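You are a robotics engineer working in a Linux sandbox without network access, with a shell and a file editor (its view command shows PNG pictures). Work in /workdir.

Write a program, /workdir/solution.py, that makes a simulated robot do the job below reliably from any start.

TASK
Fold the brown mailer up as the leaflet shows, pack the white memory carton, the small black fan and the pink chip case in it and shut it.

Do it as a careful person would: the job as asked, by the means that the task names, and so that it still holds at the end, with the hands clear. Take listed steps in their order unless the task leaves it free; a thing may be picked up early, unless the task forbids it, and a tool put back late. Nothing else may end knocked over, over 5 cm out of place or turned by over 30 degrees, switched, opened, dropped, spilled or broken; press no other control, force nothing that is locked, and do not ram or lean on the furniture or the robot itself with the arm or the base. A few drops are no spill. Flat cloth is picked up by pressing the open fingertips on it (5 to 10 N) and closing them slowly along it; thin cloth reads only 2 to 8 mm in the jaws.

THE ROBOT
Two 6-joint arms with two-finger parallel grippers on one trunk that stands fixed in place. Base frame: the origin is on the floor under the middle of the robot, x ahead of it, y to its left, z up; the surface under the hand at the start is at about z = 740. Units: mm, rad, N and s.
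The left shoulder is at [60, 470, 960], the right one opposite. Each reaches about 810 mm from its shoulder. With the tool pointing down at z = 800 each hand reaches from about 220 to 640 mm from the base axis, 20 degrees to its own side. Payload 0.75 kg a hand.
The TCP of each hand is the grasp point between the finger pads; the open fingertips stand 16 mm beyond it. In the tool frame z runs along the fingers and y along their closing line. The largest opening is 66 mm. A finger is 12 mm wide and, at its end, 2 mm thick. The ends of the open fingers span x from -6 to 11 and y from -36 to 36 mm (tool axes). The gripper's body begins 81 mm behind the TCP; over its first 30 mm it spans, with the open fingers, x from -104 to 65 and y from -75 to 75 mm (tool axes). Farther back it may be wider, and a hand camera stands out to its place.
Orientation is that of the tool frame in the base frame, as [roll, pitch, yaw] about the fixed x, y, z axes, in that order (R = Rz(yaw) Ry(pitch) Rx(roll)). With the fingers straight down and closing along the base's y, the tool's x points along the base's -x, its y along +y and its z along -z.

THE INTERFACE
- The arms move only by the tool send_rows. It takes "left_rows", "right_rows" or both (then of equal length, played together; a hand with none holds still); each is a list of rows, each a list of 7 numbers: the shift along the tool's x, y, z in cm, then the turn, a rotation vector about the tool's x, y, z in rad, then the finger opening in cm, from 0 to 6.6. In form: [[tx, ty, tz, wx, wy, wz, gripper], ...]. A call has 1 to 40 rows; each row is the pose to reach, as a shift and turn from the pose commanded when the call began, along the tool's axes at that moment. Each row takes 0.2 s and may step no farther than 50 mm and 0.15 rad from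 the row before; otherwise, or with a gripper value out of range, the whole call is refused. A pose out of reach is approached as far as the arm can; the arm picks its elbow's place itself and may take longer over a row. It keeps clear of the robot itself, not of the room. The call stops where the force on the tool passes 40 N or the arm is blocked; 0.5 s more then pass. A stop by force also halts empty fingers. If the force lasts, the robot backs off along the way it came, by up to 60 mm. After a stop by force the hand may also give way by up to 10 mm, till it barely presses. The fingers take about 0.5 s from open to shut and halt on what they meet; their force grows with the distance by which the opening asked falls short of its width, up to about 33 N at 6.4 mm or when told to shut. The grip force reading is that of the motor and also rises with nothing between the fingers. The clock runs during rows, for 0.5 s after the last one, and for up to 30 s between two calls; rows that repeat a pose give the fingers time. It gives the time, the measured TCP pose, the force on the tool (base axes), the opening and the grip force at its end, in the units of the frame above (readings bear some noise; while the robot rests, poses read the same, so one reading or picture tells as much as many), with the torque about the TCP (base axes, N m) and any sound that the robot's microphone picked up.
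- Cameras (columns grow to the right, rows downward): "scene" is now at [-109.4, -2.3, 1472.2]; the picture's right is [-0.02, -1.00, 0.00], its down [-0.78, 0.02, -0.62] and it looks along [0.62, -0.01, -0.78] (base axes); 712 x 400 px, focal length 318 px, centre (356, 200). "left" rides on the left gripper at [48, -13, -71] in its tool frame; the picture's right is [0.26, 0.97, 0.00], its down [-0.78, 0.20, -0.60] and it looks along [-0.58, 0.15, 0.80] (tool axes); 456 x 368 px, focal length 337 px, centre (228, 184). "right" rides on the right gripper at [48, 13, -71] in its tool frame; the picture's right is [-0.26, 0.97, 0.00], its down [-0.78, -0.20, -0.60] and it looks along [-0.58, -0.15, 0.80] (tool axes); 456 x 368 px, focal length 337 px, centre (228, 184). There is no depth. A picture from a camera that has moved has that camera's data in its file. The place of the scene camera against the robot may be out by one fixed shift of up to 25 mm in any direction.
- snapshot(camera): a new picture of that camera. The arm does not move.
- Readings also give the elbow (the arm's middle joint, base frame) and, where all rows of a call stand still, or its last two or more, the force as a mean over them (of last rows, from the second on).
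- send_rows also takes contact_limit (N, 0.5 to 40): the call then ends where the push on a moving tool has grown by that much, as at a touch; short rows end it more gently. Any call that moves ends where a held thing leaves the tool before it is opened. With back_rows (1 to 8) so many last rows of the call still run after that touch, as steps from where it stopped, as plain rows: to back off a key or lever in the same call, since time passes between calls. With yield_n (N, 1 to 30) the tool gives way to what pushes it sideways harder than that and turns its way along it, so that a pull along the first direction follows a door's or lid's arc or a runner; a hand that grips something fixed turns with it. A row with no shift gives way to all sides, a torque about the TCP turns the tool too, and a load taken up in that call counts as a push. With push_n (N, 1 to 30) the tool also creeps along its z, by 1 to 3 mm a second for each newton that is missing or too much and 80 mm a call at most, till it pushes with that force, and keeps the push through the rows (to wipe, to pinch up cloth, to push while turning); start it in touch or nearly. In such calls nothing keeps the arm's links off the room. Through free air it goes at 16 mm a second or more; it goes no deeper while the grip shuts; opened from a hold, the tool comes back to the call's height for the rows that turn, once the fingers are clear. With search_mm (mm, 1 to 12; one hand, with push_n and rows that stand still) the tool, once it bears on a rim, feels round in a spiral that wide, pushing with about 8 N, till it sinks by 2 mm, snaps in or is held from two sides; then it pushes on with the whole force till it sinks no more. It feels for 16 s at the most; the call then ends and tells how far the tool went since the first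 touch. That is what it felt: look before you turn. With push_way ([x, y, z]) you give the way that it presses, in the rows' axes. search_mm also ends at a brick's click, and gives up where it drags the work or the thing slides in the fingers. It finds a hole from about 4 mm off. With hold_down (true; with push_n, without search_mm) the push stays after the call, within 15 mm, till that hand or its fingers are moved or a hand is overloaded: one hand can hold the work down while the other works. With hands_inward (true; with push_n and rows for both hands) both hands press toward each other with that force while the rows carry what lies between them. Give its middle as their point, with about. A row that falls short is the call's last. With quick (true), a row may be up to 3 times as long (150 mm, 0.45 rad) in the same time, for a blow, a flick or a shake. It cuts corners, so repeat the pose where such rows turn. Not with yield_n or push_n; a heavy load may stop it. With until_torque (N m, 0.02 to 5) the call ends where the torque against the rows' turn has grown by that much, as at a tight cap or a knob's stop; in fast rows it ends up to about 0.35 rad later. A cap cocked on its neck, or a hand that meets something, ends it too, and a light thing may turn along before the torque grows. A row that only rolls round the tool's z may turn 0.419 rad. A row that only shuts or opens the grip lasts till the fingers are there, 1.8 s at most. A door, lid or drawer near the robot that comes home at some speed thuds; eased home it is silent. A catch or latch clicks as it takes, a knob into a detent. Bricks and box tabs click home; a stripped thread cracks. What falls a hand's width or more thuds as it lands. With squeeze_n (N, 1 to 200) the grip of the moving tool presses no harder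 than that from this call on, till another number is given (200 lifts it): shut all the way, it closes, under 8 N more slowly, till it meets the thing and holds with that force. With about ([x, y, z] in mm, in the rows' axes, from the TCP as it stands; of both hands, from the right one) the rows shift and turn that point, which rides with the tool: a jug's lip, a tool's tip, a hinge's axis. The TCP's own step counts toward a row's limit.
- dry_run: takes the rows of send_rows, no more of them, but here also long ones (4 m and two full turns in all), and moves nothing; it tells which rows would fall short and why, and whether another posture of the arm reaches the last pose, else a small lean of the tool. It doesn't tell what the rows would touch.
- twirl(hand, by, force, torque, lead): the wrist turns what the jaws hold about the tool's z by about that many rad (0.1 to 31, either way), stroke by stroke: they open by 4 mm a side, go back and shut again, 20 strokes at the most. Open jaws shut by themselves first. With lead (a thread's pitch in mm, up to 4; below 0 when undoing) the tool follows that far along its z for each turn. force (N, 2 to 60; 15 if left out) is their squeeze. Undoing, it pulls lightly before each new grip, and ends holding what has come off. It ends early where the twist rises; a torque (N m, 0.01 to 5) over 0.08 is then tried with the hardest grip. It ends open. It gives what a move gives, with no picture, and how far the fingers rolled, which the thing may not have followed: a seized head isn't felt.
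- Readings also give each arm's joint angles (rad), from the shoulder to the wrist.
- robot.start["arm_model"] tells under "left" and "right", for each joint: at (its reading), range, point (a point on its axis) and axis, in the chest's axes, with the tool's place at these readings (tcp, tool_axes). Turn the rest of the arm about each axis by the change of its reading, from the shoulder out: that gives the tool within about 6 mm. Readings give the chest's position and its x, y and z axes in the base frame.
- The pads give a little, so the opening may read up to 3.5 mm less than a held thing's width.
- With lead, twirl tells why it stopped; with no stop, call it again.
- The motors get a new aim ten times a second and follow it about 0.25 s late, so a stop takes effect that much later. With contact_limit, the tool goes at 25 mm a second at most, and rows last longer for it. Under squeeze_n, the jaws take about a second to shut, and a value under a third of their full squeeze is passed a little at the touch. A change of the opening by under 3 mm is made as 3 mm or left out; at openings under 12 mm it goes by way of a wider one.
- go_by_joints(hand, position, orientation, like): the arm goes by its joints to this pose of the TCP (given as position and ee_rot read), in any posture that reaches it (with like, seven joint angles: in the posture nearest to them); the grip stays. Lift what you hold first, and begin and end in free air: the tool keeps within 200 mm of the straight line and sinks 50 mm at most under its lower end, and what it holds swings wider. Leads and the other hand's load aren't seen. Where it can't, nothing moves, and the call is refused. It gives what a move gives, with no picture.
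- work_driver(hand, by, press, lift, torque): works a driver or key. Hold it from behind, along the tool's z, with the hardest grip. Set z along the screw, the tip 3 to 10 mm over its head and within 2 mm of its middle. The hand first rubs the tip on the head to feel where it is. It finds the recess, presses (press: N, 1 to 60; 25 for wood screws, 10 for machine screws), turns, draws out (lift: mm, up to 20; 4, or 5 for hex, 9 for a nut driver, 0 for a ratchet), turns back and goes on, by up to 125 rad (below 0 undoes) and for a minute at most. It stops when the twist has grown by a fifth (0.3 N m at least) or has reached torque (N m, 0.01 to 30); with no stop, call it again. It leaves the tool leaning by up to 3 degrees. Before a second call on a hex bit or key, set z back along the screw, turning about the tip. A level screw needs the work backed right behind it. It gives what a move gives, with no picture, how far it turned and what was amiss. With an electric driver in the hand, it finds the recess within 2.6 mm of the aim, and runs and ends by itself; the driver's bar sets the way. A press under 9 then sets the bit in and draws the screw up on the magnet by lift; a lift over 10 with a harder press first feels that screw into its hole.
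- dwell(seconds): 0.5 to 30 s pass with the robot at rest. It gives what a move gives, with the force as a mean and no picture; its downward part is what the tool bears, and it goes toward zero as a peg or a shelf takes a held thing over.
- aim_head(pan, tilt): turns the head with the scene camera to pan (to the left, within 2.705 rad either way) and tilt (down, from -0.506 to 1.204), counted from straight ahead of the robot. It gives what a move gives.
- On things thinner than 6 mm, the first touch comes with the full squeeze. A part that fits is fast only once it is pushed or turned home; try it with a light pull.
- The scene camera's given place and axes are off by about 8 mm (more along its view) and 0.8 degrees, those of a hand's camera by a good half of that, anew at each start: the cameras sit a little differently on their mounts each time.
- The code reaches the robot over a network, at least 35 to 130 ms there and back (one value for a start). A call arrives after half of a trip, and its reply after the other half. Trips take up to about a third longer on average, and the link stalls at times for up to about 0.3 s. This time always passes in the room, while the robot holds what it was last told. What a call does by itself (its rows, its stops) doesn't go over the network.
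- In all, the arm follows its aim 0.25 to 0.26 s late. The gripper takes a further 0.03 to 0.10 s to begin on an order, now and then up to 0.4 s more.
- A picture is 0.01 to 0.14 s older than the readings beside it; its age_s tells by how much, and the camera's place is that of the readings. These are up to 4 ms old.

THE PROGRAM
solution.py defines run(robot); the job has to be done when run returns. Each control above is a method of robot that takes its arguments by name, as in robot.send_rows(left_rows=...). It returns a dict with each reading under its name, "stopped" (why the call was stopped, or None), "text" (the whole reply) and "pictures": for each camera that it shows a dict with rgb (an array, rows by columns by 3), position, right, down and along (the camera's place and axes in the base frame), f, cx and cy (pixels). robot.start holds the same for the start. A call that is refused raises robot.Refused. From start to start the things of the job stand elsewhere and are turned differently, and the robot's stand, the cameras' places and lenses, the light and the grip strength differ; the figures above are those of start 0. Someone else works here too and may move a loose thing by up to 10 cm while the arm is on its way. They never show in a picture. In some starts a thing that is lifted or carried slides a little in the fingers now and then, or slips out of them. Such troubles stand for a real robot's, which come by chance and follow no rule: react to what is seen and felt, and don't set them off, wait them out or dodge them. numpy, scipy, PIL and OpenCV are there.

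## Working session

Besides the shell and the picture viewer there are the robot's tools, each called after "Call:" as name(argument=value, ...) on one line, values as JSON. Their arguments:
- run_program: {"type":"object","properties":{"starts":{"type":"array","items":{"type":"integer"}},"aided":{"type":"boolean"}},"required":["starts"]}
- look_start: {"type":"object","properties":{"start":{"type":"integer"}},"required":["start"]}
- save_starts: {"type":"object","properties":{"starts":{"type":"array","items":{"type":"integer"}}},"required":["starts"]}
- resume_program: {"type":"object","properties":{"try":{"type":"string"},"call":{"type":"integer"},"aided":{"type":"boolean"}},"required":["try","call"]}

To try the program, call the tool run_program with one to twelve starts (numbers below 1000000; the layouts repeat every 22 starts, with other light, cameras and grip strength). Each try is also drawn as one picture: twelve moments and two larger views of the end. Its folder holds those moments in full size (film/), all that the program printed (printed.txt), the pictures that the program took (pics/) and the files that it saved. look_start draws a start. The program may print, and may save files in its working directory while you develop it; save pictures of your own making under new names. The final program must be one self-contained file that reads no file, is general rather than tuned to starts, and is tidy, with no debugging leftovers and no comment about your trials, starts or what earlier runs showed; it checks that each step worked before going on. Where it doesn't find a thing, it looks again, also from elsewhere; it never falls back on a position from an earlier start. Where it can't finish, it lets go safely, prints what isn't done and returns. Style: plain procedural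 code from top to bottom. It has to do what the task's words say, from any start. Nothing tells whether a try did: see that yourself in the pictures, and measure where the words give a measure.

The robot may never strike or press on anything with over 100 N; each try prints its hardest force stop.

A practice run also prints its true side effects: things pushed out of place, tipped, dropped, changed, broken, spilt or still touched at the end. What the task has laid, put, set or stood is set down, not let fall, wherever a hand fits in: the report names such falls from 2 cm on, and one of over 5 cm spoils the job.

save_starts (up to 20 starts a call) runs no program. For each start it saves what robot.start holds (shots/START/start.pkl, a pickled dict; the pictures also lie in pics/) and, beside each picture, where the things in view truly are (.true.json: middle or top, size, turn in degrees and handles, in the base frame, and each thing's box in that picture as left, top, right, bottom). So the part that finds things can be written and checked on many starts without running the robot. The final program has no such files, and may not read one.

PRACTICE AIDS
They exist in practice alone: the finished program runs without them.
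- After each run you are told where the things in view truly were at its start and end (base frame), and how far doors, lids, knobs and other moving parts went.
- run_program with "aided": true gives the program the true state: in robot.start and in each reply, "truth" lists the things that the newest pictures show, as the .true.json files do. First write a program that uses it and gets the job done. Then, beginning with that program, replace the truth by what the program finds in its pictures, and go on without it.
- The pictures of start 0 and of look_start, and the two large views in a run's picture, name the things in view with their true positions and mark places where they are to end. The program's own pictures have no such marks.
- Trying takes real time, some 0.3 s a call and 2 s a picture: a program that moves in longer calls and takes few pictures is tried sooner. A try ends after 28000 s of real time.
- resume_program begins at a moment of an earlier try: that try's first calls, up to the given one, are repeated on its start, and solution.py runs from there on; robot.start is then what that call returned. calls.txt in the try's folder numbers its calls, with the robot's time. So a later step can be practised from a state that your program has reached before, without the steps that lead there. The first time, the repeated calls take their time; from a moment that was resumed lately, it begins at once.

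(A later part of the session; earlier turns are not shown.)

Call:
run_program(starts=[20,21,44,45,50,51,56,57,59,61,62,63])

```text
start 20: the program ran to its end; ended at 1024 s after 483 calls; force stops 0; side effects: none; picture: runs/083_start20/film.png
truly, at the start (base frame, mm): brown mailer middle [342.0, 223.0, 741.0], turned -106.0 degrees; white memory carton middle [512.0, -158.0, 756.0], turned 175.0 degrees; brown mailer inside top [346.0, 222.0, 743.0], turned -106.0 degrees; small black fan middle [519.0, -73.0, 756.0], turned 179.0 degrees; pink chip case middle [505.0, -240.0, 756.0], turned 170.0 degrees; brown mailer right outer wall middle [307.0, 97.0, 741.0], turned to -0.0 degrees (shut 90.0, open 0.0); brown mailer right wall top middle [298.0, 64.0, 741.0], turned to 0.0 degrees (shut 90.0, open 0.0); brown mailer right front ear middle [224.0, 130.0, 741.0], turned to -0.0 degrees (shut 90.0, open 0.0); brown mailer right back ear middle [395.0, 82.0, 741.0], turned to 0.0 degrees (shut 90.0, open 0.0); brown mailer front wall middle [255.0, 247.0, 741.0], turned to 0.0 degrees (shut 90.0, open 0.0); brown mailer back wall middle [429.0, 198.0, 741.0], turned to -0.0 degrees (shut 90.0, open 0.0); brown mailer right inner wall middle [288.0, 31.0, 741.0], turned to 0.0 degrees (shut 90.0, open 0.0); brown mailer right lid wing middle [486.0, 68.0, 741.0], turned to 0.0 degrees (shut 90.0, open 0.0); brown mailer lid middle [515.0, 174.0, 741.0], turned to -0.0 degrees (shut 90.0, open 0.0); brown mailer left outer wall middle [377.0, 348.0, 741.0], turned to -0.0 degrees (shut 90.0, open 0.0); brown mailer left front ear middle [289.0, 363.0, 741.0], turned to -0.0 degrees (shut 90.0, open 0.0)
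truly, at the end (base frame, mm): brown mailer left wall top middle [387.0, 192.0, 805.0], turned to 80.6 degrees (shut 90.0, open 0.0); brown mailer right wall top middle [389.0, 2.0, 805.0], turned to 81.5 degrees (shut 90.0, open 0.0); brown mailer left outer wall middle [387.0, 196.0, 773.0], turned to 89.6 degrees (shut 90.0, open 0.0); brown mailer left lid wing middle [388.0, 183.0, 779.0], turned to 91.8 degrees (shut 90.0, open 0.0); brown mailer left inner wall middle [387.0, 189.0, 775.0], turned to 98.6 degrees (shut 90.0, open 0.0); brown mailer right outer wall middle [389.0, -1.0, 773.0], turned to 89.6 degrees (shut 90.0, open 0.0); brown mailer right lid wing middle [389.0, 11.0, 779.0], turned to 92.9 degrees (shut 90.0, open 0.0); brown mailer right inner wall middle [389.0, 6.0, 775.0], turned to 97.8 degrees (shut 90.0, open 0.0); order board middle [512.0, -160.0, 744.0], turned 176.0 degrees; brown mailer lid middle [389.0, 97.0, 802.0], turned to 91.3 degrees (shut 90.0, open 0.0); brown mailer front wall middle [329.0, 97.0, 773.0], turned to 89.4 degrees (shut 90.0, open 0.0); brown mailer tuck flap middle [332.0, 97.0, 772.0], turned to 88.2 degrees (shut 90.0, open 0.0); brown mailer back wall middle [446.0, 98.0, 773.0], turned to 90.9 degrees (shut 90.0, open 0.0); red thumb nut middle [578.0, -492.0, 850.0], turned -90.0 degrees
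truly, parts that move: brown mailer right outer wall turns from 90 (shut) to 0 (open) degrees: -0 at the start, -1.7 to 90.6 on the way, 89.6 at the end; brown mailer right wall top turns from 90 (shut) to 0 (open) degrees: 0 at the start, -0.2 to 98 on the way, 81.5 at the end; brown mailer right front ear turns from 90 (shut) to 0 (open) degrees: -0 at the start, -0 to 163.9 on the way, 90.9 at the end; brown mailer right back ear turns from 90 (shut) to 0 (open) degrees: 0 at the start, -43.9 to 155.9 on the way, 90.9 at the end; brown mailer front wall turns from 90 (shut) to 0 (open) degrees: 0 at the start, 0 to 100.6 on the way, 89.4 at the end; brown mailer back wall turns from 90 (shut) to 0 (open) degrees: -0 at the start, -0 to 162.3 on the way, 90.9 at the end; brown mailer right inner wall turns from 90 (shut) to 0 (open) degrees: 0 at the start, -0.1 to 110.5 on the way, 97.8 at the end; brown mailer right lid wing turns from 90 (shut) to 0 (open) degrees: 0 at the start, -13.7 to 156 on the way, 92.9 at the end
The mailer is folded, packed and shut.

start 21: the program ran to its end; ended at 952 s after 448 calls; force stops 0; side effects: none; picture: runs/083_start21/film.png
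truly, at the start (base frame, mm): brown mailer middle [339.0, 232.0, 741.0], turned -84.0 degrees; white memory carton middle [374.0, -202.0, 756.0], turned -170.0 degrees; brown mailer inside top [343.0, 233.0, 743.0], turned -84.0 degrees; small black fan middle [359.0, -118.0, 756.0], turned -166.0 degrees; pink chip case middle [389.0, -283.0, 756.0], turned -175.0 degrees; brown mailer back wall middle [429.0, 242.0, 741.0], turned to -0.0 degrees (shut 90.0, open 0.0); brown mailer lid middle [518.0, 252.0, 741.0], turned to -0.0 degrees (shut 90.0, open 0.0); brown mailer left back ear middle [415.0, 362.0, 741.0], turned to 0.0 degrees (shut 90.0, open 0.0); order board middle [374.0, -202.0, 744.0], turned -170.0 degrees; brown mailer right back ear middle [441.0, 121.0, 741.0], turned to 0.0 degrees (shut 90.0, open 0.0); brown mailer left lid wing middle [506.0, 361.0, 741.0], turned to 0.0 degrees (shut 90.0, open 0.0); brown mailer left outer wall middle [325.0, 361.0, 741.0], turned to -0.0 degrees (shut 90.0, open 0.0); brown mailer right lid wing middle [530.0, 142.0, 741.0], turned to 0.0 degrees (shut 90.0, open 0.0); brown mailer right outer wall middle [353.0, 103.0, 741.0], turned to -0.0 degrees (shut 90.0, open 0.0); brown mailer left wall top middle [321.0, 396.0, 741.0], turned to 0.0 degrees (shut 90.0, open 0.0); brown mailer front wall middle [250.0, 222.0, 741.0], turned to 0.0 degrees (shut 90.0, open 0.0)
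truly, at the end (base frame, mm): brown mailer left wall top middle [404.0, 203.0, 805.0], turned to 81.2 degrees (shut 90.0, open 0.0); brown mailer right wall top middle [406.0, 12.0, 805.0], turned to 81.9 degrees (shut 90.0, open 0.0); order board middle [374.0, -202.0, 744.0], turned -170.0 degrees; brown mailer left outer wall middle [404.0, 206.0, 773.0], turned to 89.6 degrees (shut 90.0, open 0.0); brown mailer left lid wing middle [405.0, 194.0, 780.0], turned to 91.9 degrees (shut 90.0, open 0.0); brown mailer right outer wall middle [406.0, 9.0, 773.0], turned to 89.6 degrees (shut 90.0, open 0.0); brown mailer left inner wall middle [404.0, 199.0, 775.0], turned to 98.1 degrees (shut 90.0, open 0.0); brown mailer right lid wing middle [407.0, 21.0, 779.0], turned to 92.7 degrees (shut 90.0, open 0.0); brown mailer right inner wall middle [406.0, 16.0, 774.0], turned to 97.3 degrees (shut 90.0, open 0.0); brown mailer lid middle [406.0, 107.0, 803.0], turned to 91.3 degrees (shut 90.0, open 0.0); brown mailer tuck flap middle [349.0, 107.0, 773.0], turned to 88.2 degrees (shut 90.0, open 0.0); brown mailer front wall middle [346.0, 107.0, 773.0], turned to 89.5 degrees (shut 90.0, open 0.0); brown mailer back wall middle [464.0, 108.0, 773.0], turned to 90.3 degrees (shut 90.0, open 0.0); blue t-shirt middle [702.0, 508.0, 784.0], its own corners (two of the hem, then the upper outer ends) [[608.0, 500.0, 743.0], [712.0, 526.0, 742.0], [621.0, 383.0, 752.0], [634.0, 567.0, 741.0]], the middle of its top edge [811.0, 476.0, 744.0], 12% lying open; red thumb nut middle [578.0, -492.0, 850.0], turned -90.0 degrees
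truly, parts that move: brown mailer back wall turns from 90 (shut) to 0 (open) degrees: -0 at the start, -0 to 162.5 on the way, 90.3 at the end; brown mailer lid turns from 90 (shut) to 0 (open) degrees: -0 at the start, -57.9 to 91.3 on the way, 91.3 at the end; brown mailer left back ear turns from 90 (shut) to 0 (open) degrees: 0 at the start, -78.8 to 160.3 on the way, 89.5 at the end; brown mailer right back ear turns from 90 (shut) to 0 (open) degrees: 0 at the start, -44.6 to 157 on the way, 89.5 at the end; brown mailer left lid wing turns from 90 (shut) to 0 (open) degrees: 0 at the start, -1 to 154.5 on the way, 91.9 at the end; brown mailer left outer wall turns from 90 (shut) to 0 (open) degrees: -0 at the start, -0 to 90.5 on the way, 89.6 at the end; brown mailer right lid wing turns from 90 (shut) to 0 (open) degrees: 0 at the start, -17.3 to 155.8 on the way, 92.7 at the end; brown mailer right outer wall turns from 90 (shut) to 0 (open) degrees: -0 at the start, -1.8 to 90.5 on the way, 89.6 at the end
The mailer is folded, packed and shut.

start 44: the program ran to its end; ended at 1060 s after 471 calls; force stops 1, the hardest at 40 N; side effects: none; picture: runs/083_start44/film.png
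truly, at the start (base frame, mm): brown mailer middle [340.0, 214.0, 741.0], turned -112.0 degrees; white memory carton middle [370.0, -131.0, 756.0], turned -86.0 degrees; brown mailer inside top [343.0, 213.0, 743.0], turned -112.0 degrees; small black fan middle [285.0, -136.0, 756.0], turned -82.0 degrees; pink chip case middle [451.0, -126.0, 756.0], turned -91.0 degrees; order board middle [370.0, -131.0, 744.0], turned -86.0 degrees; brown mailer left back ear middle [468.0, 293.0, 741.0], turned to 0.0 degrees (shut 90.0, open 0.0); brown mailer left outer wall middle [389.0, 335.0, 741.0], turned to -0.0 degrees (shut 90.0, open 0.0); brown mailer left wall top middle [402.0, 367.0, 741.0], turned to 0.0 degrees (shut 90.0, open 0.0); brown mailer left inner wall middle [415.0, 399.0, 741.0], turned to 0.0 degrees (shut 90.0, open 0.0); brown mailer right inner wall middle [264.0, 30.0, 741.0], turned to 0.0 degrees (shut 90.0, open 0.0); brown mailer left lid wing middle [548.0, 249.0, 741.0], turned to 0.0 degrees (shut 90.0, open 0.0); brown mailer back wall middle [423.0, 180.0, 741.0], turned to -0.0 degrees (shut 90.0, open 0.0); brown mailer right wall top middle [277.0, 62.0, 741.0], turned to 0.0 degrees (shut 90.0, open 0.0); brown mailer right back ear middle [376.0, 69.0, 741.0], turned to 0.0 degrees (shut 90.0, open 0.0); brown mailer left front ear middle [303.0, 360.0, 741.0], turned to -0.0 degrees (shut 90.0, open 0.0)
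truly, at the end (base frame, mm): brown mailer left wall top middle [408.0, 201.0, 805.0], turned to 81.4 degrees (shut 90.0, open 0.0); brown mailer right wall top middle [409.0, 11.0, 805.0], turned to 80.5 degrees (shut 90.0, open 0.0); order board middle [370.0, -133.0, 744.0], turned -87.0 degrees; brown mailer left outer wall middle [407.0, 205.0, 773.0], turned to 89.6 degrees (shut 90.0, open 0.0); brown mailer right outer wall middle [409.0, 8.0, 773.0], turned to 89.6 degrees (shut 90.0, open 0.0); brown mailer left inner wall middle [408.0, 198.0, 775.0], turned to 97.9 degrees (shut 90.0, open 0.0); brown mailer left lid wing middle [408.0, 191.0, 779.0], turned to 96.2 degrees (shut 90.0, open 0.0); brown mailer right inner wall middle [409.0, 15.0, 775.0], turned to 98.7 degrees (shut 90.0, open 0.0); brown mailer right lid wing middle [409.0, 21.0, 779.0], turned to 93.7 degrees (shut 90.0, open 0.0); brown mailer lid middle [409.0, 106.0, 802.0], turned to 91.4 degrees (shut 90.0, open 0.0); brown mailer front wall middle [349.0, 106.0, 773.0], turned to 89.5 degrees (shut 90.0, open 0.0); brown mailer tuck flap middle [352.0, 106.0, 772.0], turned to 88.1 degrees (shut 90.0, open 0.0); brown mailer back wall middle [467.0, 106.0, 773.0], turned to 90.9 degrees (shut 90.0, open 0.0); blue t-shirt middle [651.0, 508.0, 784.0], its own corners (two of the hem, then the upper outer ends) [[558.0, 500.0, 743.0], [662.0, 526.0, 742.0], [571.0, 383.0, 752.0], [583.0, 567.0, 741.0]], the middle of its top edge [761.0, 477.0, 744.0], 12% lying open; red thumb nut middle [528.0, -492.0, 850.0], turned -90.0 degrees; spacer sleeve middle [528.0, -492.0, 825.0], turned -90.0 degrees
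truly, parts that move: brown mailer left back ear turns from 90 (shut) to 0 (open) degrees: 0 at the start, -78.3 to 161.6 on the way, 89.5 at the end; brown mailer left outer wall turns from 90 (shut) to 0 (open) degrees: -0 at the start, -1.6 to 90.5 on the way, 89.6 at the end; brown mailer left wall top turns from 90 (shut) to 0 (open) degrees: 0 at the start, -0.2 to 99.1 on the way, 81.4 at the end; brown mailer left inner wall turns from 90 (shut) to 0 (open) degrees: 0 at the start, 0 to 108.9 on the way, 97.9 at the end; brown mailer right inner wall turns from 90 (shut) to 0 (open) degrees: 0 at the start, -0.4 to 110.8 on the way, 98.7 at the end; brown mailer left lid wing turns from 90 (shut) to 0 (open) degrees: 0 at the start, -0.4 to 161.4 on the way, 96.2 at the end; brown mailer back wall turns from 90 (shut) to 0 (open) degrees: -0 at the start, -0 to 162.4 on the way, 90.9 at the end; brown mailer right wall top turns from 90 (shut) to 0 (open) degrees: 0 at the start, -0.3 to 98.6 on the way, 80.5 at the end
The mailer is folded, packed and shut.

start 45: the program ran to its end; ended at 1000 s after 461 calls; force stops 0; side effects: none; picture: runs/083_start45/film.png
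truly, at the start (base frame, mm): brown mailer middle [334.0, 189.0, 741.0], turned -62.0 degrees; white memory carton middle [521.0, -195.0, 756.0], turned 10.0 degrees; brown mailer inside top [337.0, 191.0, 743.0], turned -62.0 degrees; small black fan middle [535.0, -279.0, 756.0], turned 14.0 degrees; pink chip case middle [507.0, -114.0, 756.0], turned 5.0 degrees; brown mailer right outer wall middle [395.0, 74.0, 741.0], turned to -0.0 degrees (shut 90.0, open 0.0); brown mailer right front ear middle [312.0, 40.0, 741.0], turned to -0.0 degrees (shut 90.0, open 0.0); brown mailer front wall middle [254.0, 147.0, 741.0], turned to 0.0 degrees (shut 90.0, open 0.0); brown mailer right wall top middle [411.0, 43.0, 741.0], turned to 0.0 degrees (shut 90.0, open 0.0); brown mailer right inner wall middle [427.0, 13.0, 741.0], turned to 0.0 degrees (shut 90.0, open 0.0); brown mailer right back ear middle [469.0, 124.0, 741.0], turned to 0.0 degrees (shut 90.0, open 0.0); brown mailer back wall middle [414.0, 231.0, 741.0], turned to -0.0 degrees (shut 90.0, open 0.0); brown mailer left front ear middle [198.0, 254.0, 741.0], turned to -0.0 degrees (shut 90.0, open 0.0); brown mailer left outer wall middle [273.0, 304.0, 741.0], turned to -0.0 degrees (shut 90.0, open 0.0); order board middle [521.0, -195.0, 744.0], turned 10.0 degrees; brown mailer right lid wing middle [545.0, 176.0, 741.0], turned to 0.0 degrees (shut 90.0, open 0.0)
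truly, at the end (base frame, mm): brown mailer left wall top middle [401.0, 201.0, 805.0], turned to 81.9 degrees (shut 90.0, open 0.0); brown mailer right wall top middle [405.0, 11.0, 805.0], turned to 80.9 degrees (shut 90.0, open 0.0); brown mailer left outer wall middle [401.0, 205.0, 773.0], turned to 89.6 degrees (shut 90.0, open 0.0); brown mailer left lid wing middle [402.0, 192.0, 779.0], turned to 93.7 degrees (shut 90.0, open 0.0); brown mailer left inner wall middle [401.0, 197.0, 774.0], turned to 97.4 degrees (shut 90.0, open 0.0); brown mailer right outer wall middle [406.0, 8.0, 773.0], turned to 89.6 degrees (shut 90.0, open 0.0); brown mailer right lid wing middle [406.0, 20.0, 779.0], turned to 91.5 degrees (shut 90.0, open 0.0); brown mailer right inner wall middle [405.0, 15.0, 775.0], turned to 98.4 degrees (shut 90.0, open 0.0); brown mailer lid middle [404.0, 106.0, 802.0], turned to 91.4 degrees (shut 90.0, open 0.0); order board middle [521.0, -195.0, 744.0], turned 10.0 degrees; brown mailer front wall middle [344.0, 105.0, 773.0], turned to 89.7 degrees (shut 90.0, open 0.0); brown mailer tuck flap middle [347.0, 105.0, 772.0], turned to 88.1 degrees (shut 90.0, open 0.0); brown mailer back wall middle [462.0, 108.0, 773.0], turned to 90.7 degrees (shut 90.0, open 0.0); blue t-shirt middle [702.0, 458.0, 784.0], its own corners (two of the hem, then the upper outer ends) [[608.0, 450.0, 743.0], [712.0, 476.0, 742.0], [621.0, 333.0, 752.0], [634.0, 517.0, 741.0]], the middle of its top edge [811.0, 426.0, 744.0], 12% lying open
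truly, parts that move: brown mailer right outer wall turns from 90 (shut) to 0 (open) degrees: -0 at the start, -2 to 90.5 on the way, 89.6 at the end; brown mailer right front ear turns from 90 (shut) to 0 (open) degrees: -0 at the start, -0 to 161.3 on the way, 89.7 at the end; brown mailer front wall turns from 90 (shut) to 0 (open) degrees: 0 at the start, 0 to 96.5 on the way, 89.7 at the end; brown mailer right wall top turns from 90 (shut) to 0 (open) degrees: 0 at the start, -0.5 to 98.7 on the way, 80.9 at the end; brown mailer right inner wall turns from 90 (shut) to 0 (open) degrees: 0 at the start, -0.3 to 110.4 on the way, 98.4 at the end; brown mailer right back ear turns from 90 (shut) to 0 (open) degrees: 0 at the start, -40.8 to 155.1 on the way, 89.5 at the end; brown mailer back wall turns from 90 (shut) to 0 (open) degrees: -0 at the start, -0.1 to 160.8 on the way, 90.7 at the end; brown mailer left front ear turns from 90 (shut) to 0 (open) degrees: -0 at the start, -0.8 to 165.9 on the way, 89.5 at the end
The mailer is folded, packed and shut.

start 50: the program ran to its end; ended at 1020 s after 441 calls; force stops 0; side effects: none; picture: runs/083_start50/film.png
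truly, at the start (base frame, mm): brown mailer middle [341.0, 49.0, 741.0], turned -77.0 degrees; white memory carton middle [401.0, -261.0, 756.0], turned -85.0 degrees; brown mailer inside top [345.0, 50.0, 743.0], turned -77.0 degrees; small black fan middle [316.0, -269.0, 756.0], turned -81.0 degrees; pink chip case middle [482.0, -254.0, 756.0], turned -90.0 degrees; order board middle [401.0, -261.0, 744.0], turned -85.0 degrees; brown mailer back wall middle [429.0, 69.0, 741.0], turned to -0.0 degrees (shut 90.0, open 0.0); brown mailer right outer wall middle [369.0, -78.0, 741.0], turned to -0.0 degrees (shut 90.0, open 0.0); brown mailer front wall middle [253.0, 29.0, 741.0], turned to 0.0 degrees (shut 90.0, open 0.0); brown mailer right back ear middle [454.0, -50.0, 741.0], turned to 0.0 degrees (shut 90.0, open 0.0); brown mailer right front ear middle [280.0, -89.0, 741.0], turned to -0.0 degrees (shut 90.0, open 0.0); brown mailer right wall top middle [377.0, -112.0, 741.0], turned to 0.0 degrees (shut 90.0, open 0.0); brown mailer right inner wall middle [384.0, -146.0, 741.0], turned to 0.0 degrees (shut 90.0, open 0.0); brown mailer left outer wall middle [312.0, 176.0, 741.0], turned to -0.0 degrees (shut 90.0, open 0.0); brown mailer left back ear middle [401.0, 187.0, 741.0], turned to 0.0 degrees (shut 90.0, open 0.0); brown mailer lid middle [516.0, 88.0, 741.0], turned to -0.0 degrees (shut 90.0, open 0.0)
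truly, at the end (base frame, mm): brown mailer left wall top middle [403.0, 195.0, 805.0], turned to 80.7 degrees (shut 90.0, open 0.0); brown mailer right wall top middle [406.0, 5.0, 805.0], turned to 81.9 degrees (shut 90.0, open 0.0); brown mailer left outer wall middle [403.0, 198.0, 773.0], turned to 89.6 degrees (shut 90.0, open 0.0); brown mailer left lid wing middle [404.0, 186.0, 779.0], turned to 91.0 degrees (shut 90.0, open 0.0); brown mailer right outer wall middle [406.0, 1.0, 773.0], turned to 89.6 degrees (shut 90.0, open 0.0); brown mailer left inner wall middle [403.0, 191.0, 775.0], turned to 98.5 degrees (shut 90.0, open 0.0); brown mailer right inner wall middle [406.0, 8.0, 774.0], turned to 97.4 degrees (shut 90.0, open 0.0); brown mailer right lid wing middle [407.0, 14.0, 779.0], turned to 94.2 degrees (shut 90.0, open 0.0); order board middle [401.0, -261.0, 744.0], turned -85.0 degrees; brown mailer lid middle [406.0, 100.0, 802.0], turned to 91.5 degrees (shut 90.0, open 0.0); brown mailer front wall middle [346.0, 99.0, 773.0], turned to 89.8 degrees (shut 90.0, open 0.0); brown mailer tuck flap middle [349.0, 99.0, 772.0], turned to 88.1 degrees (shut 90.0, open 0.0); brown mailer back wall middle [463.0, 101.0, 773.0], turned to 90.6 degrees (shut 90.0, open 0.0); blue t-shirt middle [702.0, 358.0, 784.0], its own corners (two of the hem, then the upper outer ends) [[608.0, 350.0, 743.0], [712.0, 376.0, 742.0], [621.0, 233.0, 752.0], [634.0, 417.0, 741.0]], the middle of its top edge [811.0, 326.0, 744.0], 12% lying open
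truly, parts that move: brown mailer back wall turns from 90 (shut) to 0 (open) degrees: -0 at the start, -0 to 162.2 on the way, 90.6 at the end; brown mailer right outer wall turns from 90 (shut) to 0 (open) degrees: -0 at the start, -1.7 to 90.6 on the way, 89.6 at the end; brown mailer front wall turns from 90 (shut) to 0 (open) degrees: 0 at the start, 0 to 99.5 on the way, 89.8 at the end; brown mailer right back ear turns from 90 (shut) to 0 (open) degrees: 0 at the start, -77.7 to 157.1 on the way, 89.7 at the end; brown mailer right front ear turns from 90 (shut) to 0 (open) degrees: -0 at the start, -0 to 162.7 on the way, 89.8 at the end; brown mailer right wall top turns from 90 (shut) to 0 (open) degrees: 0 at the start, -0.1 to 98.7 on the way, 81.9 at the end; brown mailer right inner wall turns from 90 (shut) to 0 (open) degrees: 0 at the start, -0.1 to 110.8 on the way, 97.4 at the end; brown mailer left outer wall turns from 90 (shut) to 0 (open) degrees: -0 at the start, -0 to 90.5 on the way, 89.6 at the end
The mailer is folded, packed and shut.

start 51: the program ran to its end; ended at 981 s after 443 calls; force stops 0; side effects: none; picture: runs/083_start51/film.png
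truly, at the start (base frame, mm): brown mailer middle [281.0, 207.0, 741.0], turned -63.0 degrees; white memory carton middle [506.0, -163.0, 756.0], turned -3.0 degrees; brown mailer inside top [285.0, 209.0, 743.0], turned -63.0 degrees; small black fan middle [503.0, -248.0, 756.0], turned 1.0 degrees; pink chip case middle [510.0, -81.0, 756.0], turned -8.0 degrees; brown mailer back wall middle [362.0, 248.0, 741.0], turned to -0.0 degrees (shut 90.0, open 0.0); brown mailer right back ear middle [415.0, 139.0, 741.0], turned to 0.0 degrees (shut 90.0, open 0.0); brown mailer lid middle [442.0, 288.0, 741.0], turned to -0.0 degrees (shut 90.0, open 0.0); brown mailer right outer wall middle [339.0, 91.0, 741.0], turned to -0.0 degrees (shut 90.0, open 0.0); brown mailer right lid wing middle [492.0, 189.0, 741.0], turned to 0.0 degrees (shut 90.0, open 0.0); brown mailer left back ear middle [307.0, 356.0, 741.0], turned to 0.0 degrees (shut 90.0, open 0.0); brown mailer right wall top middle [355.0, 60.0, 741.0], turned to 0.0 degrees (shut 90.0, open 0.0); order board middle [506.0, -163.0, 744.0], turned -3.0 degrees; brown mailer front wall middle [200.0, 167.0, 741.0], turned to 0.0 degrees (shut 90.0, open 0.0); brown mailer left lid wing middle [393.0, 387.0, 741.0], turned to 0.0 degrees (shut 90.0, open 0.0); brown mailer left outer wall middle [223.0, 324.0, 741.0], turned to -0.0 degrees (shut 90.0, open 0.0)
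truly, at the end (base frame, mm): brown mailer left wall top middle [401.0, 187.0, 805.0], turned to 81.1 degrees (shut 90.0, open 0.0); brown mailer right wall top middle [393.0, -3.0, 805.0], turned to 82.7 degrees (shut 90.0, open 0.0); brown mailer left outer wall middle [401.0, 190.0, 773.0], turned to 89.6 degrees (shut 90.0, open 0.0); brown mailer right outer wall middle [393.0, -6.0, 773.0], turned to 89.6 degrees (shut 90.0, open 0.0); brown mailer left inner wall middle [401.0, 183.0, 775.0], turned to 98.2 degrees (shut 90.0, open 0.0); brown mailer left lid wing middle [401.0, 177.0, 779.0], turned to 94.7 degrees (shut 90.0, open 0.0); brown mailer right lid wing middle [394.0, 6.0, 779.0], turned to 91.3 degrees (shut 90.0, open 0.0); brown mailer right inner wall middle [393.0, 1.0, 774.0], turned to 96.6 degrees (shut 90.0, open 0.0); order board middle [509.0, -162.0, 744.0], turned -4.0 degrees; brown mailer lid middle [398.0, 92.0, 802.0], turned to 91.4 degrees (shut 90.0, open 0.0); brown mailer front wall middle [338.0, 94.0, 773.0], turned to 89.7 degrees (shut 90.0, open 0.0); brown mailer tuck flap middle [341.0, 94.0, 772.0], turned to 88.1 degrees (shut 90.0, open 0.0); brown mailer back wall middle [455.0, 90.0, 773.0], turned to 90.7 degrees (shut 90.0, open 0.0); blue t-shirt middle [652.0, 508.0, 784.0], its own corners (two of the hem, then the upper outer ends) [[558.0, 500.0, 743.0], [662.0, 526.0, 742.0], [571.0, 383.0, 752.0], [584.0, 567.0, 741.0]], the middle of its top edge [761.0, 476.0, 744.0], 12% lying open; red thumb nut middle [528.0, -492.0, 850.0], turned -90.0 degrees; spacer sleeve middle [528.0, -492.0, 825.0], turned -90.0 degrees
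truly, parts that move: brown mailer back wall turns from 90 (shut) to 0 (open) degrees: -0 at the start, -0 to 162.5 on the way, 90.7 at the end; brown mailer right back ear turns from 90 (shut) to 0 (open) degrees: 0 at the start, -44.6 to 153.5 on the way, 90 at the end; brown mailer lid turns from 90 (shut) to 0 (open) degrees: -0 at the start, -58.9 to 91.8 on the way, 91.4 at the end; brown mailer right outer wall turns from 90 (shut) to 0 (open) degrees: -0 at the start, -1.8 to 90.4 on the way, 89.6 at the end; brown mailer right lid wing turns from 90 (shut) to 0 (open) degrees: 0 at the start, -12.8 to 153.7 on the way, 91.3 at the end; brown mailer left back ear turns from 90 (shut) to 0 (open) degrees: 0 at the start, -78.8 to 160.8 on the way, 89.5 at the end; brown mailer right wall top turns from 90 (shut) to 0 (open) degrees: 0 at the start, -0.2 to 99 on the way, 82.7 at the end; brown mailer front wall turns from 90 (shut) to 0 (open) degrees: 0 at the start, 0 to 99.4 on the way, 89.7 at the end
The mailer is folded, packed and shut.

start 56: the program ran to its end; ended at 973 s after 430 calls; force stops 0; side effects: none; picture: runs/083_start56/film.png
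truly, at the start (base frame, mm): brown mailer middle [299.0, 90.0, 742.0], turned -69.0 degrees; white memory carton middle [403.0, -336.0, 756.0], turned 160.0 degrees; brown mailer inside top [303.0, 92.0, 743.0], turned -69.0 degrees; small black fan middle [432.0, -256.0, 756.0], turned 164.0 degrees; pink chip case middle [376.0, -414.0, 756.0], turned 155.0 degrees; order board middle [403.0, -336.0, 744.0], turned 160.0 degrees; brown mailer front wall middle [215.0, 57.0, 742.0], turned to 0.0 degrees (shut 90.0, open 0.0); brown mailer right outer wall middle [346.0, -31.0, 742.0], turned to -0.0 degrees (shut 90.0, open 0.0); brown mailer right front ear middle [260.0, -55.0, 742.0], turned to 0.0 degrees (shut 90.0, open 0.0); brown mailer right wall top middle [359.0, -63.0, 742.0], turned to 0.0 degrees (shut 90.0, open 0.0); brown mailer back wall middle [384.0, 123.0, 742.0], turned to 0.2 degrees (shut 90.0, open 0.0); brown mailer right back ear middle [426.0, 10.0, 742.0], turned to -0.0 degrees (shut 90.0, open 0.0); brown mailer right inner wall middle [372.0, -95.0, 742.0], turned to 0.0 degrees (shut 90.0, open 0.0); brown mailer left outer wall middle [252.0, 211.0, 742.0], turned to -0.0 degrees (shut 90.0, open 0.0); brown mailer left back ear middle [338.0, 235.0, 742.0], turned to -0.0 degrees (shut 90.0, open 0.0); brown mailer left wall top middle [239.0, 244.0, 742.0], turned to 0.0 degrees (shut 90.0, open 0.0)
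truly, at the end (base frame, mm): brown mailer left wall top middle [410.0, 199.0, 805.0], turned to 81.0 degrees (shut 90.0, open 0.0); brown mailer right wall top middle [412.0, 8.0, 805.0], turned to 81.3 degrees (shut 90.0, open 0.0); brown mailer left outer wall middle [410.0, 202.0, 773.0], turned to 89.6 degrees (shut 90.0, open 0.0); brown mailer right outer wall middle [412.0, 5.0, 773.0], turned to 89.6 degrees (shut 90.0, open 0.0); brown mailer left inner wall middle [410.0, 195.0, 775.0], turned to 98.3 degrees (shut 90.0, open 0.0); brown mailer left lid wing middle [411.0, 188.0, 779.0], turned to 95.3 degrees (shut 90.0, open 0.0); brown mailer right inner wall middle [412.0, 12.0, 775.0], turned to 98.0 degrees (shut 90.0, open 0.0); brown mailer right lid wing middle [413.0, 18.0, 779.0], turned to 94.7 degrees (shut 90.0, open 0.0); brown mailer lid middle [412.0, 103.0, 802.0], turned to 91.5 degrees (shut 90.0, open 0.0); brown mailer front wall middle [352.0, 103.0, 773.0], turned to 89.6 degrees (shut 90.0, open 0.0); brown mailer tuck flap middle [355.0, 103.0, 772.0], turned to 88.1 degrees (shut 90.0, open 0.0); order board middle [403.0, -336.0, 744.0], turned 160.0 degrees; blue t-shirt middle [603.0, 351.0, 782.0], its own corners (two of the hem, then the upper outer ends) [[508.0, 350.0, 742.0], [613.0, 377.0, 742.0], [571.0, 144.0, 751.0], [534.0, 417.0, 741.0]], the middle of its top edge [711.0, 326.0, 744.0], 13% lying open; brown mailer back wall middle [470.0, 104.0, 773.0], turned to 90.8 degrees (shut 90.0, open 0.0); mailer leaflet middle [730.0, -38.0, 873.0], turned -83.0 degrees
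truly, parts that move: brown mailer front wall turns from 90 (shut) to 0 (open) degrees: 0 at the start, 0 to 98.1 on the way, 89.6 at the end; brown mailer right outer wall turns from 90 (shut) to 0 (open) degrees: -0 at the start, -1.2 to 90.6 on the way, 89.6 at the end; brown mailer right front ear turns from 90 (shut) to 0 (open) degrees: 0 at the start, 0 to 162 on the way, 89.8 at the end; brown mailer right wall top turns from 90 (shut) to 0 (open) degrees: 0 at the start, -0.1 to 98 on the way, 81.3 at the end; brown mailer back wall turns from 90 (shut) to 0 (open) degrees: 0.2 at the start, 0 to 162.1 on the way, 90.8 at the end; brown mailer right back ear turns from 90 (shut) to 0 (open) degrees: -0 at the start, -43.5 to 157.4 on the way, 90 at the end; brown mailer right inner wall turns from 90 (shut) to 0 (open) degrees: 0 at the start, 0 to 110.9 on the way, 98 at the end; brown mailer left outer wall turns from 90 (shut) to 0 (open) degrees: -0 at the start, -0 to 90.5 on the way, 89.6 at the end
The mailer is folded, packed and shut.

start 57: the program ran to its end; ended at 982 s after 457 calls; force stops 0; side effects: none; picture: runs/083_start57/film.png
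truly, at the start (base frame, mm): brown mailer middle [282.0, 190.0, 741.0], turned -112.0 degrees; white memory carton middle [499.0, -176.0, 756.0], turned -161.0 degrees; brown mailer inside top [286.0, 189.0, 743.0], turned -112.0 degrees; small black fan middle [471.0, -95.0, 756.0], turned -157.0 degrees; pink chip case middle [525.0, -253.0, 756.0], turned -166.0 degrees; order board middle [499.0, -176.0, 744.0], turned -161.0 degrees; brown mailer back wall middle [366.0, 156.0, 741.0], turned to -0.0 degrees (shut 90.0, open 0.0); brown mailer left back ear middle [411.0, 269.0, 741.0], turned to 0.0 degrees (shut 90.0, open 0.0); brown mailer lid middle [449.0, 122.0, 741.0], turned to -0.0 degrees (shut 90.0, open 0.0); brown mailer left lid wing middle [491.0, 224.0, 741.0], turned to 0.0 degrees (shut 90.0, open 0.0); brown mailer left outer wall middle [332.0, 311.0, 741.0], turned to -0.0 degrees (shut 90.0, open 0.0); brown mailer right lid wing middle [408.0, 20.0, 741.0], turned to 0.0 degrees (shut 90.0, open 0.0); brown mailer right back ear middle [319.0, 44.0, 741.0], turned to 0.0 degrees (shut 90.0, open 0.0); brown mailer left wall top middle [345.0, 343.0, 741.0], turned to 0.0 degrees (shut 90.0, open 0.0); brown mailer front wall middle [199.0, 224.0, 741.0], turned to 0.0 degrees (shut 90.0, open 0.0); brown mailer right outer wall middle [233.0, 70.0, 741.0], turned to -0.0 degrees (shut 90.0, open 0.0)
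truly, at the end (base frame, mm): brown mailer left wall top middle [401.0, 197.0, 805.0], turned to 81.8 degrees (shut 90.0, open 0.0); brown mailer right wall top middle [407.0, 7.0, 805.0], turned to 81.0 degrees (shut 90.0, open 0.0); brown mailer left outer wall middle [401.0, 200.0, 773.0], turned to 89.6 degrees (shut 90.0, open 0.0); brown mailer left lid wing middle [402.0, 187.0, 779.0], turned to 93.3 degrees (shut 90.0, open 0.0); brown mailer left inner wall middle [401.0, 193.0, 774.0], turned to 97.5 degrees (shut 90.0, open 0.0); brown mailer right outer wall middle [407.0, 3.0, 773.0], turned to 89.6 degrees (shut 90.0, open 0.0); brown mailer right inner wall middle [406.0, 10.0, 775.0], turned to 98.3 degrees (shut 90.0, open 0.0); brown mailer right lid wing middle [407.0, 16.0, 779.0], turned to 93.8 degrees (shut 90.0, open 0.0); order board middle [500.0, -176.0, 744.0], turned -161.0 degrees; brown mailer lid middle [405.0, 102.0, 802.0], turned to 91.5 degrees (shut 90.0, open 0.0); brown mailer front wall middle [345.0, 100.0, 773.0], turned to 89.5 degrees (shut 90.0, open 0.0); brown mailer tuck flap middle [348.0, 100.0, 772.0], turned to 88.1 degrees (shut 90.0, open 0.0); brown mailer back wall middle [462.0, 103.0, 773.0], turned to 90.8 degrees (shut 90.0, open 0.0); blue t-shirt middle [652.0, 508.0, 784.0], its own corners (two of the hem, then the upper outer ends) [[558.0, 500.0, 743.0], [662.0, 526.0, 742.0], [571.0, 383.0, 752.0], [584.0, 567.0, 741.0]], the middle of its top edge [761.0, 476.0, 744.0], 12% lying open; red thumb nut middle [528.0, -492.0, 850.0], turned -90.0 degrees; spacer sleeve middle [528.0, -492.0, 825.0], turned -90.0 degrees
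truly, parts that move: brown mailer back wall turns from 90 (shut) to 0 (open) degrees: -0 at the start, -0 to 161.9 on the way, 90.8 at the end; brown mailer left back ear turns from 90 (shut) to 0 (open) degrees: 0 at the start, -76.8 to 163.9 on the way, 89.5 at the end; brown mailer lid turns from 90 (shut) to 0 (open) degrees: -0 at the start, -55.2 to 91.5 on the way, 91.5 at the end; brown mailer left lid wing turns from 90 (shut) to 0 (open) degrees: 0 at the start, -2.3 to 156.6 on the way, 93.3 at the end; brown mailer left outer wall turns from 90 (shut) to 0 (open) degrees: -0 at the start, -0 to 90.6 on the way, 89.6 at the end; brown mailer right lid wing turns from 90 (shut) to 0 (open) degrees: 0 at the start, -22.2 to 157.6 on the way, 93.8 at the end; brown mailer right back ear turns from 90 (shut) to 0 (open) degrees: 0 at the start, -76.8 to 154.5 on the way, 89.5 at the end; brown mailer left wall top turns from 90 (shut) to 0 (open) degrees: 0 at the start, -0.2 to 99.2 on the way, 81.8 at the end
The mailer is folded, packed and shut.

start 59: the program ran to its end; ended at 1022 s after 455 calls; force stops 0; side effects: none; picture: runs/083_start59/film.png
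truly, at the start (base frame, mm): brown mailer middle [298.0, 75.0, 741.0], turned -82.0 degrees; white memory carton middle [419.0, -257.0, 756.0], turned -76.0 degrees; brown mailer inside top [302.0, 76.0, 743.0], turned -82.0 degrees; small black fan middle [336.0, -278.0, 756.0], turned -72.0 degrees; pink chip case middle [498.0, -236.0, 756.0], turned -81.0 degrees; brown mailer back wall middle [387.0, 88.0, 741.0], turned to -0.0 degrees (shut 90.0, open 0.0); order board middle [419.0, -257.0, 744.0], turned -76.0 degrees; brown mailer right back ear middle [403.0, -32.0, 741.0], turned to 0.0 degrees (shut 90.0, open 0.0); brown mailer right outer wall middle [316.0, -53.0, 741.0], turned to -0.0 degrees (shut 90.0, open 0.0); brown mailer lid middle [475.0, 100.0, 741.0], turned to -0.0 degrees (shut 90.0, open 0.0); brown mailer front wall middle [208.0, 63.0, 741.0], turned to 0.0 degrees (shut 90.0, open 0.0); brown mailer right wall top middle [321.0, -88.0, 741.0], turned to 0.0 degrees (shut 90.0, open 0.0); brown mailer right lid wing middle [491.0, -9.0, 741.0], turned to 0.0 degrees (shut 90.0, open 0.0); brown mailer left back ear middle [369.0, 208.0, 741.0], turned to 0.0 degrees (shut 90.0, open 0.0); brown mailer right front ear middle [226.0, -57.0, 741.0], turned to -0.0 degrees (shut 90.0, open 0.0); brown mailer left outer wall middle [280.0, 204.0, 741.0], turned to -0.0 degrees (shut 90.0, open 0.0)
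truly, at the end (base frame, mm): brown mailer left wall top middle [402.0, 194.0, 805.0], turned to 81.5 degrees (shut 90.0, open 0.0); brown mailer right wall top middle [403.0, 4.0, 805.0], turned to 82.7 degrees (shut 90.0, open 0.0); brown mailer left outer wall middle [402.0, 197.0, 773.0], turned to 89.6 degrees (shut 90.0, open 0.0); brown mailer right outer wall middle [403.0, 0.0, 773.0], turned to 89.6 degrees (shut 90.0, open 0.0); brown mailer left lid wing middle [403.0, 185.0, 779.0], turned to 91.8 degrees (shut 90.0, open 0.0); brown mailer left inner wall middle [402.0, 190.0, 775.0], turned to 97.8 degrees (shut 90.0, open 0.0); brown mailer right lid wing middle [404.0, 13.0, 779.0], turned to 93.1 degrees (shut 90.0, open 0.0); brown mailer right inner wall middle [403.0, 7.0, 774.0], turned to 96.6 degrees (shut 90.0, open 0.0); order board middle [419.0, -257.0, 744.0], turned -76.0 degrees; brown mailer lid middle [403.0, 99.0, 802.0], turned to 91.3 degrees (shut 90.0, open 0.0); brown mailer front wall middle [343.0, 98.0, 773.0], turned to 89.4 degrees (shut 90.0, open 0.0); brown mailer tuck flap middle [346.0, 98.0, 772.0], turned to 88.3 degrees (shut 90.0, open 0.0); brown mailer back wall middle [461.0, 99.0, 773.0], turned to 91.0 degrees (shut 90.0, open 0.0); blue t-shirt middle [652.0, 408.0, 784.0], its own corners (two of the hem, then the upper outer ends) [[558.0, 400.0, 743.0], [662.0, 426.0, 742.0], [571.0, 283.0, 752.0], [584.0, 467.0, 741.0]], the middle of its top edge [761.0, 376.0, 744.0], 12% lying open; mailer leaflet middle [760.0, -45.0, 873.0], turned -101.0 degrees
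truly, parts that move: brown mailer back wall turns from 90 (shut) to 0 (open) degrees: -0 at the start, -0 to 162.4 on the way, 91 at the end; brown mailer right back ear turns from 90 (shut) to 0 (open) degrees: 0 at the start, -78.4 to 141 on the way, 90 at the end; brown mailer right outer wall turns from 90 (shut) to 0 (open) degrees: -0 at the start, -1.8 to 90.5 on the way, 89.6 at the end; brown mailer lid turns from 90 (shut) to 0 (open) degrees: -0 at the start, -56 to 91.3 on the way, 91.3 at the end; brown mailer front wall turns from 90 (shut) to 0 (open) degrees: 0 at the start, 0 to 98.2 on the way, 89.4 at the end; brown mailer right wall top turns from 90 (shut) to 0 (open) degrees: 0 at the start, -0.2 to 98.8 on the way, 82.7 at the end; brown mailer right lid wing turns from 90 (shut) to 0 (open) degrees: 0 at the start, -15.7 to 156.3 on the way, 93.1 at the end; brown mailer left back ear turns from 90 (shut) to 0 (open) degrees: 0 at the start, -78.4 to 159.6 on the way, 89.5 at the end
The mailer is folded, packed and shut.

start 61: the program ran to its end; ended at 1022 s after 465 calls; force stops 0; side effects: none; picture: runs/083_start61/film.png
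truly, at the start (base frame, mm): brown mailer middle [273.0, 163.0, 741.0], turned -65.0 degrees; white memory carton middle [410.0, -237.0, 756.0], turned -112.0 degrees; brown mailer inside top [276.0, 165.0, 743.0], turned -65.0 degrees; small black fan middle [331.0, -206.0, 756.0], turned -108.0 degrees; pink chip case middle [486.0, -267.0, 756.0], turned -117.0 degrees; order board middle [410.0, -237.0, 744.0], turned -112.0 degrees; brown mailer right outer wall middle [327.0, 45.0, 741.0], turned to -0.0 degrees (shut 90.0, open 0.0); brown mailer right back ear middle [404.0, 90.0, 741.0], turned to 0.0 degrees (shut 90.0, open 0.0); brown mailer right wall top middle [341.0, 13.0, 741.0], turned to 0.0 degrees (shut 90.0, open 0.0); brown mailer back wall middle [355.0, 201.0, 741.0], turned to -0.0 degrees (shut 90.0, open 0.0); brown mailer right inner wall middle [356.0, -18.0, 741.0], turned to 0.0 degrees (shut 90.0, open 0.0); brown mailer right front ear middle [242.0, 16.0, 741.0], turned to -0.0 degrees (shut 90.0, open 0.0); brown mailer right lid wing middle [482.0, 138.0, 741.0], turned to 0.0 degrees (shut 90.0, open 0.0); brown mailer front wall middle [191.0, 126.0, 741.0], turned to 0.0 degrees (shut 90.0, open 0.0); brown mailer lid middle [436.0, 238.0, 741.0], turned to -0.0 degrees (shut 90.0, open 0.0); brown mailer left back ear middle [303.0, 311.0, 741.0], turned to 0.0 degrees (shut 90.0, open 0.0)
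truly, at the end (base frame, mm): brown mailer left wall top middle [405.0, 199.0, 805.0], turned to 81.9 degrees (shut 90.0, open 0.0); brown mailer right wall top middle [406.0, 9.0, 805.0], turned to 82.1 degrees (shut 90.0, open 0.0); brown mailer left outer wall middle [405.0, 203.0, 773.0], turned to 89.6 degrees (shut 90.0, open 0.0); brown mailer right outer wall middle [406.0, 6.0, 773.0], turned to 89.6 degrees (shut 90.0, open 0.0); brown mailer left lid wing middle [406.0, 190.0, 779.0], turned to 92.1 degrees (shut 90.0, open 0.0); brown mailer left inner wall middle [405.0, 196.0, 774.0], turned to 97.4 degrees (shut 90.0, open 0.0); brown mailer right inner wall middle [406.0, 13.0, 774.0], turned to 97.2 degrees (shut 90.0, open 0.0); brown mailer right lid wing middle [407.0, 20.0, 779.0], turned to 96.4 degrees (shut 90.0, open 0.0); order board middle [410.0, -237.0, 744.0], turned -112.0 degrees; brown mailer lid middle [406.0, 104.0, 802.0], turned to 91.4 degrees (shut 90.0, open 0.0); brown mailer front wall middle [346.0, 104.0, 773.0], turned to 89.5 degrees (shut 90.0, open 0.0); brown mailer tuck flap middle [349.0, 104.0, 772.0], turned to 88.1 degrees (shut 90.0, open 0.0); brown mailer back wall middle [464.0, 105.0, 773.0], turned to 90.9 degrees (shut 90.0, open 0.0); blue t-shirt middle [651.0, 458.0, 784.0], its own corners (two of the hem, then the upper outer ends) [[558.0, 450.0, 743.0], [662.0, 476.0, 742.0], [571.0, 333.0, 752.0], [583.0, 517.0, 741.0]], the middle of its top edge [761.0, 427.0, 744.0], 12% lying open
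truly, parts that move: brown mailer right outer wall turns from 90 (shut) to 0 (open) degrees: -0 at the start, -1.7 to 90.6 on the way, 89.6 at the end; brown mailer right back ear turns from 90 (shut) to 0 (open) degrees: 0 at the start, -77.2 to 157.2 on the way, 89.6 at the end; brown mailer right wall top turns from 90 (shut) to 0 (open) degrees: 0 at the start, -0.2 to 98.6 on the way, 82.1 at the end; brown mailer back wall turns from 90 (shut) to 0 (open) degrees: -0 at the start, -0 to 162 on the way, 90.9 at the end; brown mailer right inner wall turns from 90 (shut) to 0 (open) degrees: 0 at the start, 0 to 110.5 on the way, 97.2 at the end; brown mailer right front ear turns from 90 (shut) to 0 (open) degrees: -0 at the start, -0 to 164.5 on the way, 89.8 at the end; brown mailer right lid wing turns from 90 (shut) to 0 (open) degrees: 0 at the start, -14.5 to 161.6 on the way, 96.4 at the end; brown mailer front wall turns from 90 (shut) to 0 (open) degrees: 0 at the start, 0 to 99.7 on the way, 89.5 at the end
The mailer is folded, packed and shut.

start 62: the program ran to its end; ended at 1019 s after 469 calls; force stops 0; side effects: none; picture: runs/083_start62/film.png
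truly, at the start (base frame, mm): brown mailer middle [409.0, 205.0, 741.0], turned -88.0 degrees; white memory carton middle [503.0, -183.0, 756.0], turned -127.0 degrees; brown mailer inside top [413.0, 205.0, 743.0], turned -88.0 degrees; small black fan middle [435.0, -131.0, 756.0], turned -123.0 degrees; pink chip case middle [568.0, -232.0, 756.0], turned -132.0 degrees; brown mailer front wall middle [319.0, 202.0, 741.0], turned to 0.0 degrees (shut 90.0, open 0.0); brown mailer right front ear middle [324.0, 81.0, 741.0], turned to -0.0 degrees (shut 90.0, open 0.0); brown mailer right outer wall middle [413.0, 75.0, 741.0], turned to -0.0 degrees (shut 90.0, open 0.0); brown mailer back wall middle [500.0, 207.0, 741.0], turned to -0.0 degrees (shut 90.0, open 0.0); brown mailer left front ear middle [317.0, 323.0, 741.0], turned to -0.0 degrees (shut 90.0, open 0.0); brown mailer left outer wall middle [406.0, 335.0, 741.0], turned to -0.0 degrees (shut 90.0, open 0.0); brown mailer right wall top middle [414.0, 40.0, 741.0], turned to 0.0 degrees (shut 90.0, open 0.0); brown mailer right back ear middle [502.0, 86.0, 741.0], turned to 0.0 degrees (shut 90.0, open 0.0); brown mailer left wall top middle [404.0, 369.0, 741.0], turned to 0.0 degrees (shut 90.0, open 0.0); brown mailer left back ear middle [495.0, 328.0, 741.0], turned to 0.0 degrees (shut 90.0, open 0.0); brown mailer right inner wall middle [415.0, 6.0, 741.0], turned to 0.0 degrees (shut 90.0, open 0.0)
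truly, at the end (base frame, mm): brown mailer left wall top middle [414.0, 197.0, 805.0], turned to 82.5 degrees (shut 90.0, open 0.0); brown mailer right wall top middle [418.0, 7.0, 805.0], turned to 80.4 degrees (shut 90.0, open 0.0); brown mailer left outer wall middle [414.0, 200.0, 773.0], turned to 89.6 degrees (shut 90.0, open 0.0); brown mailer right outer wall middle [418.0, 4.0, 773.0], turned to 89.6 degrees (shut 90.0, open 0.0); brown mailer left lid wing middle [415.0, 189.0, 779.0], turned to 91.1 degrees (shut 90.0, open 0.0); brown mailer left inner wall middle [414.0, 193.0, 774.0], turned to 96.7 degrees (shut 90.0, open 0.0); brown mailer right inner wall middle [418.0, 11.0, 775.0], turned to 98.8 degrees (shut 90.0, open 0.0); brown mailer right lid wing middle [418.0, 17.0, 779.0], turned to 95.8 degrees (shut 90.0, open 0.0); order board middle [501.0, -186.0, 744.0], turned -126.0 degrees; brown mailer lid middle [416.0, 102.0, 802.0], turned to 91.1 degrees (shut 90.0, open 0.0); brown mailer front wall middle [357.0, 101.0, 773.0], turned to 89.2 degrees (shut 90.0, open 0.0); brown mailer tuck flap middle [360.0, 101.0, 772.0], turned to 88.5 degrees (shut 90.0, open 0.0); brown mailer back wall middle [474.0, 103.0, 773.0], turned to 91.2 degrees (shut 90.0, open 0.0); blue t-shirt middle [701.0, 508.0, 784.0], its own corners (two of the hem, then the upper outer ends) [[608.0, 500.0, 743.0], [712.0, 526.0, 742.0], [621.0, 383.0, 752.0], [633.0, 567.0, 741.0]], the middle of its top edge [811.0, 477.0, 744.0], 12% lying open; red thumb nut middle [578.0, -492.0, 850.0], turned -90.0 degrees; spacer sleeve middle [578.0, -492.0, 825.0], turned -90.0 degrees
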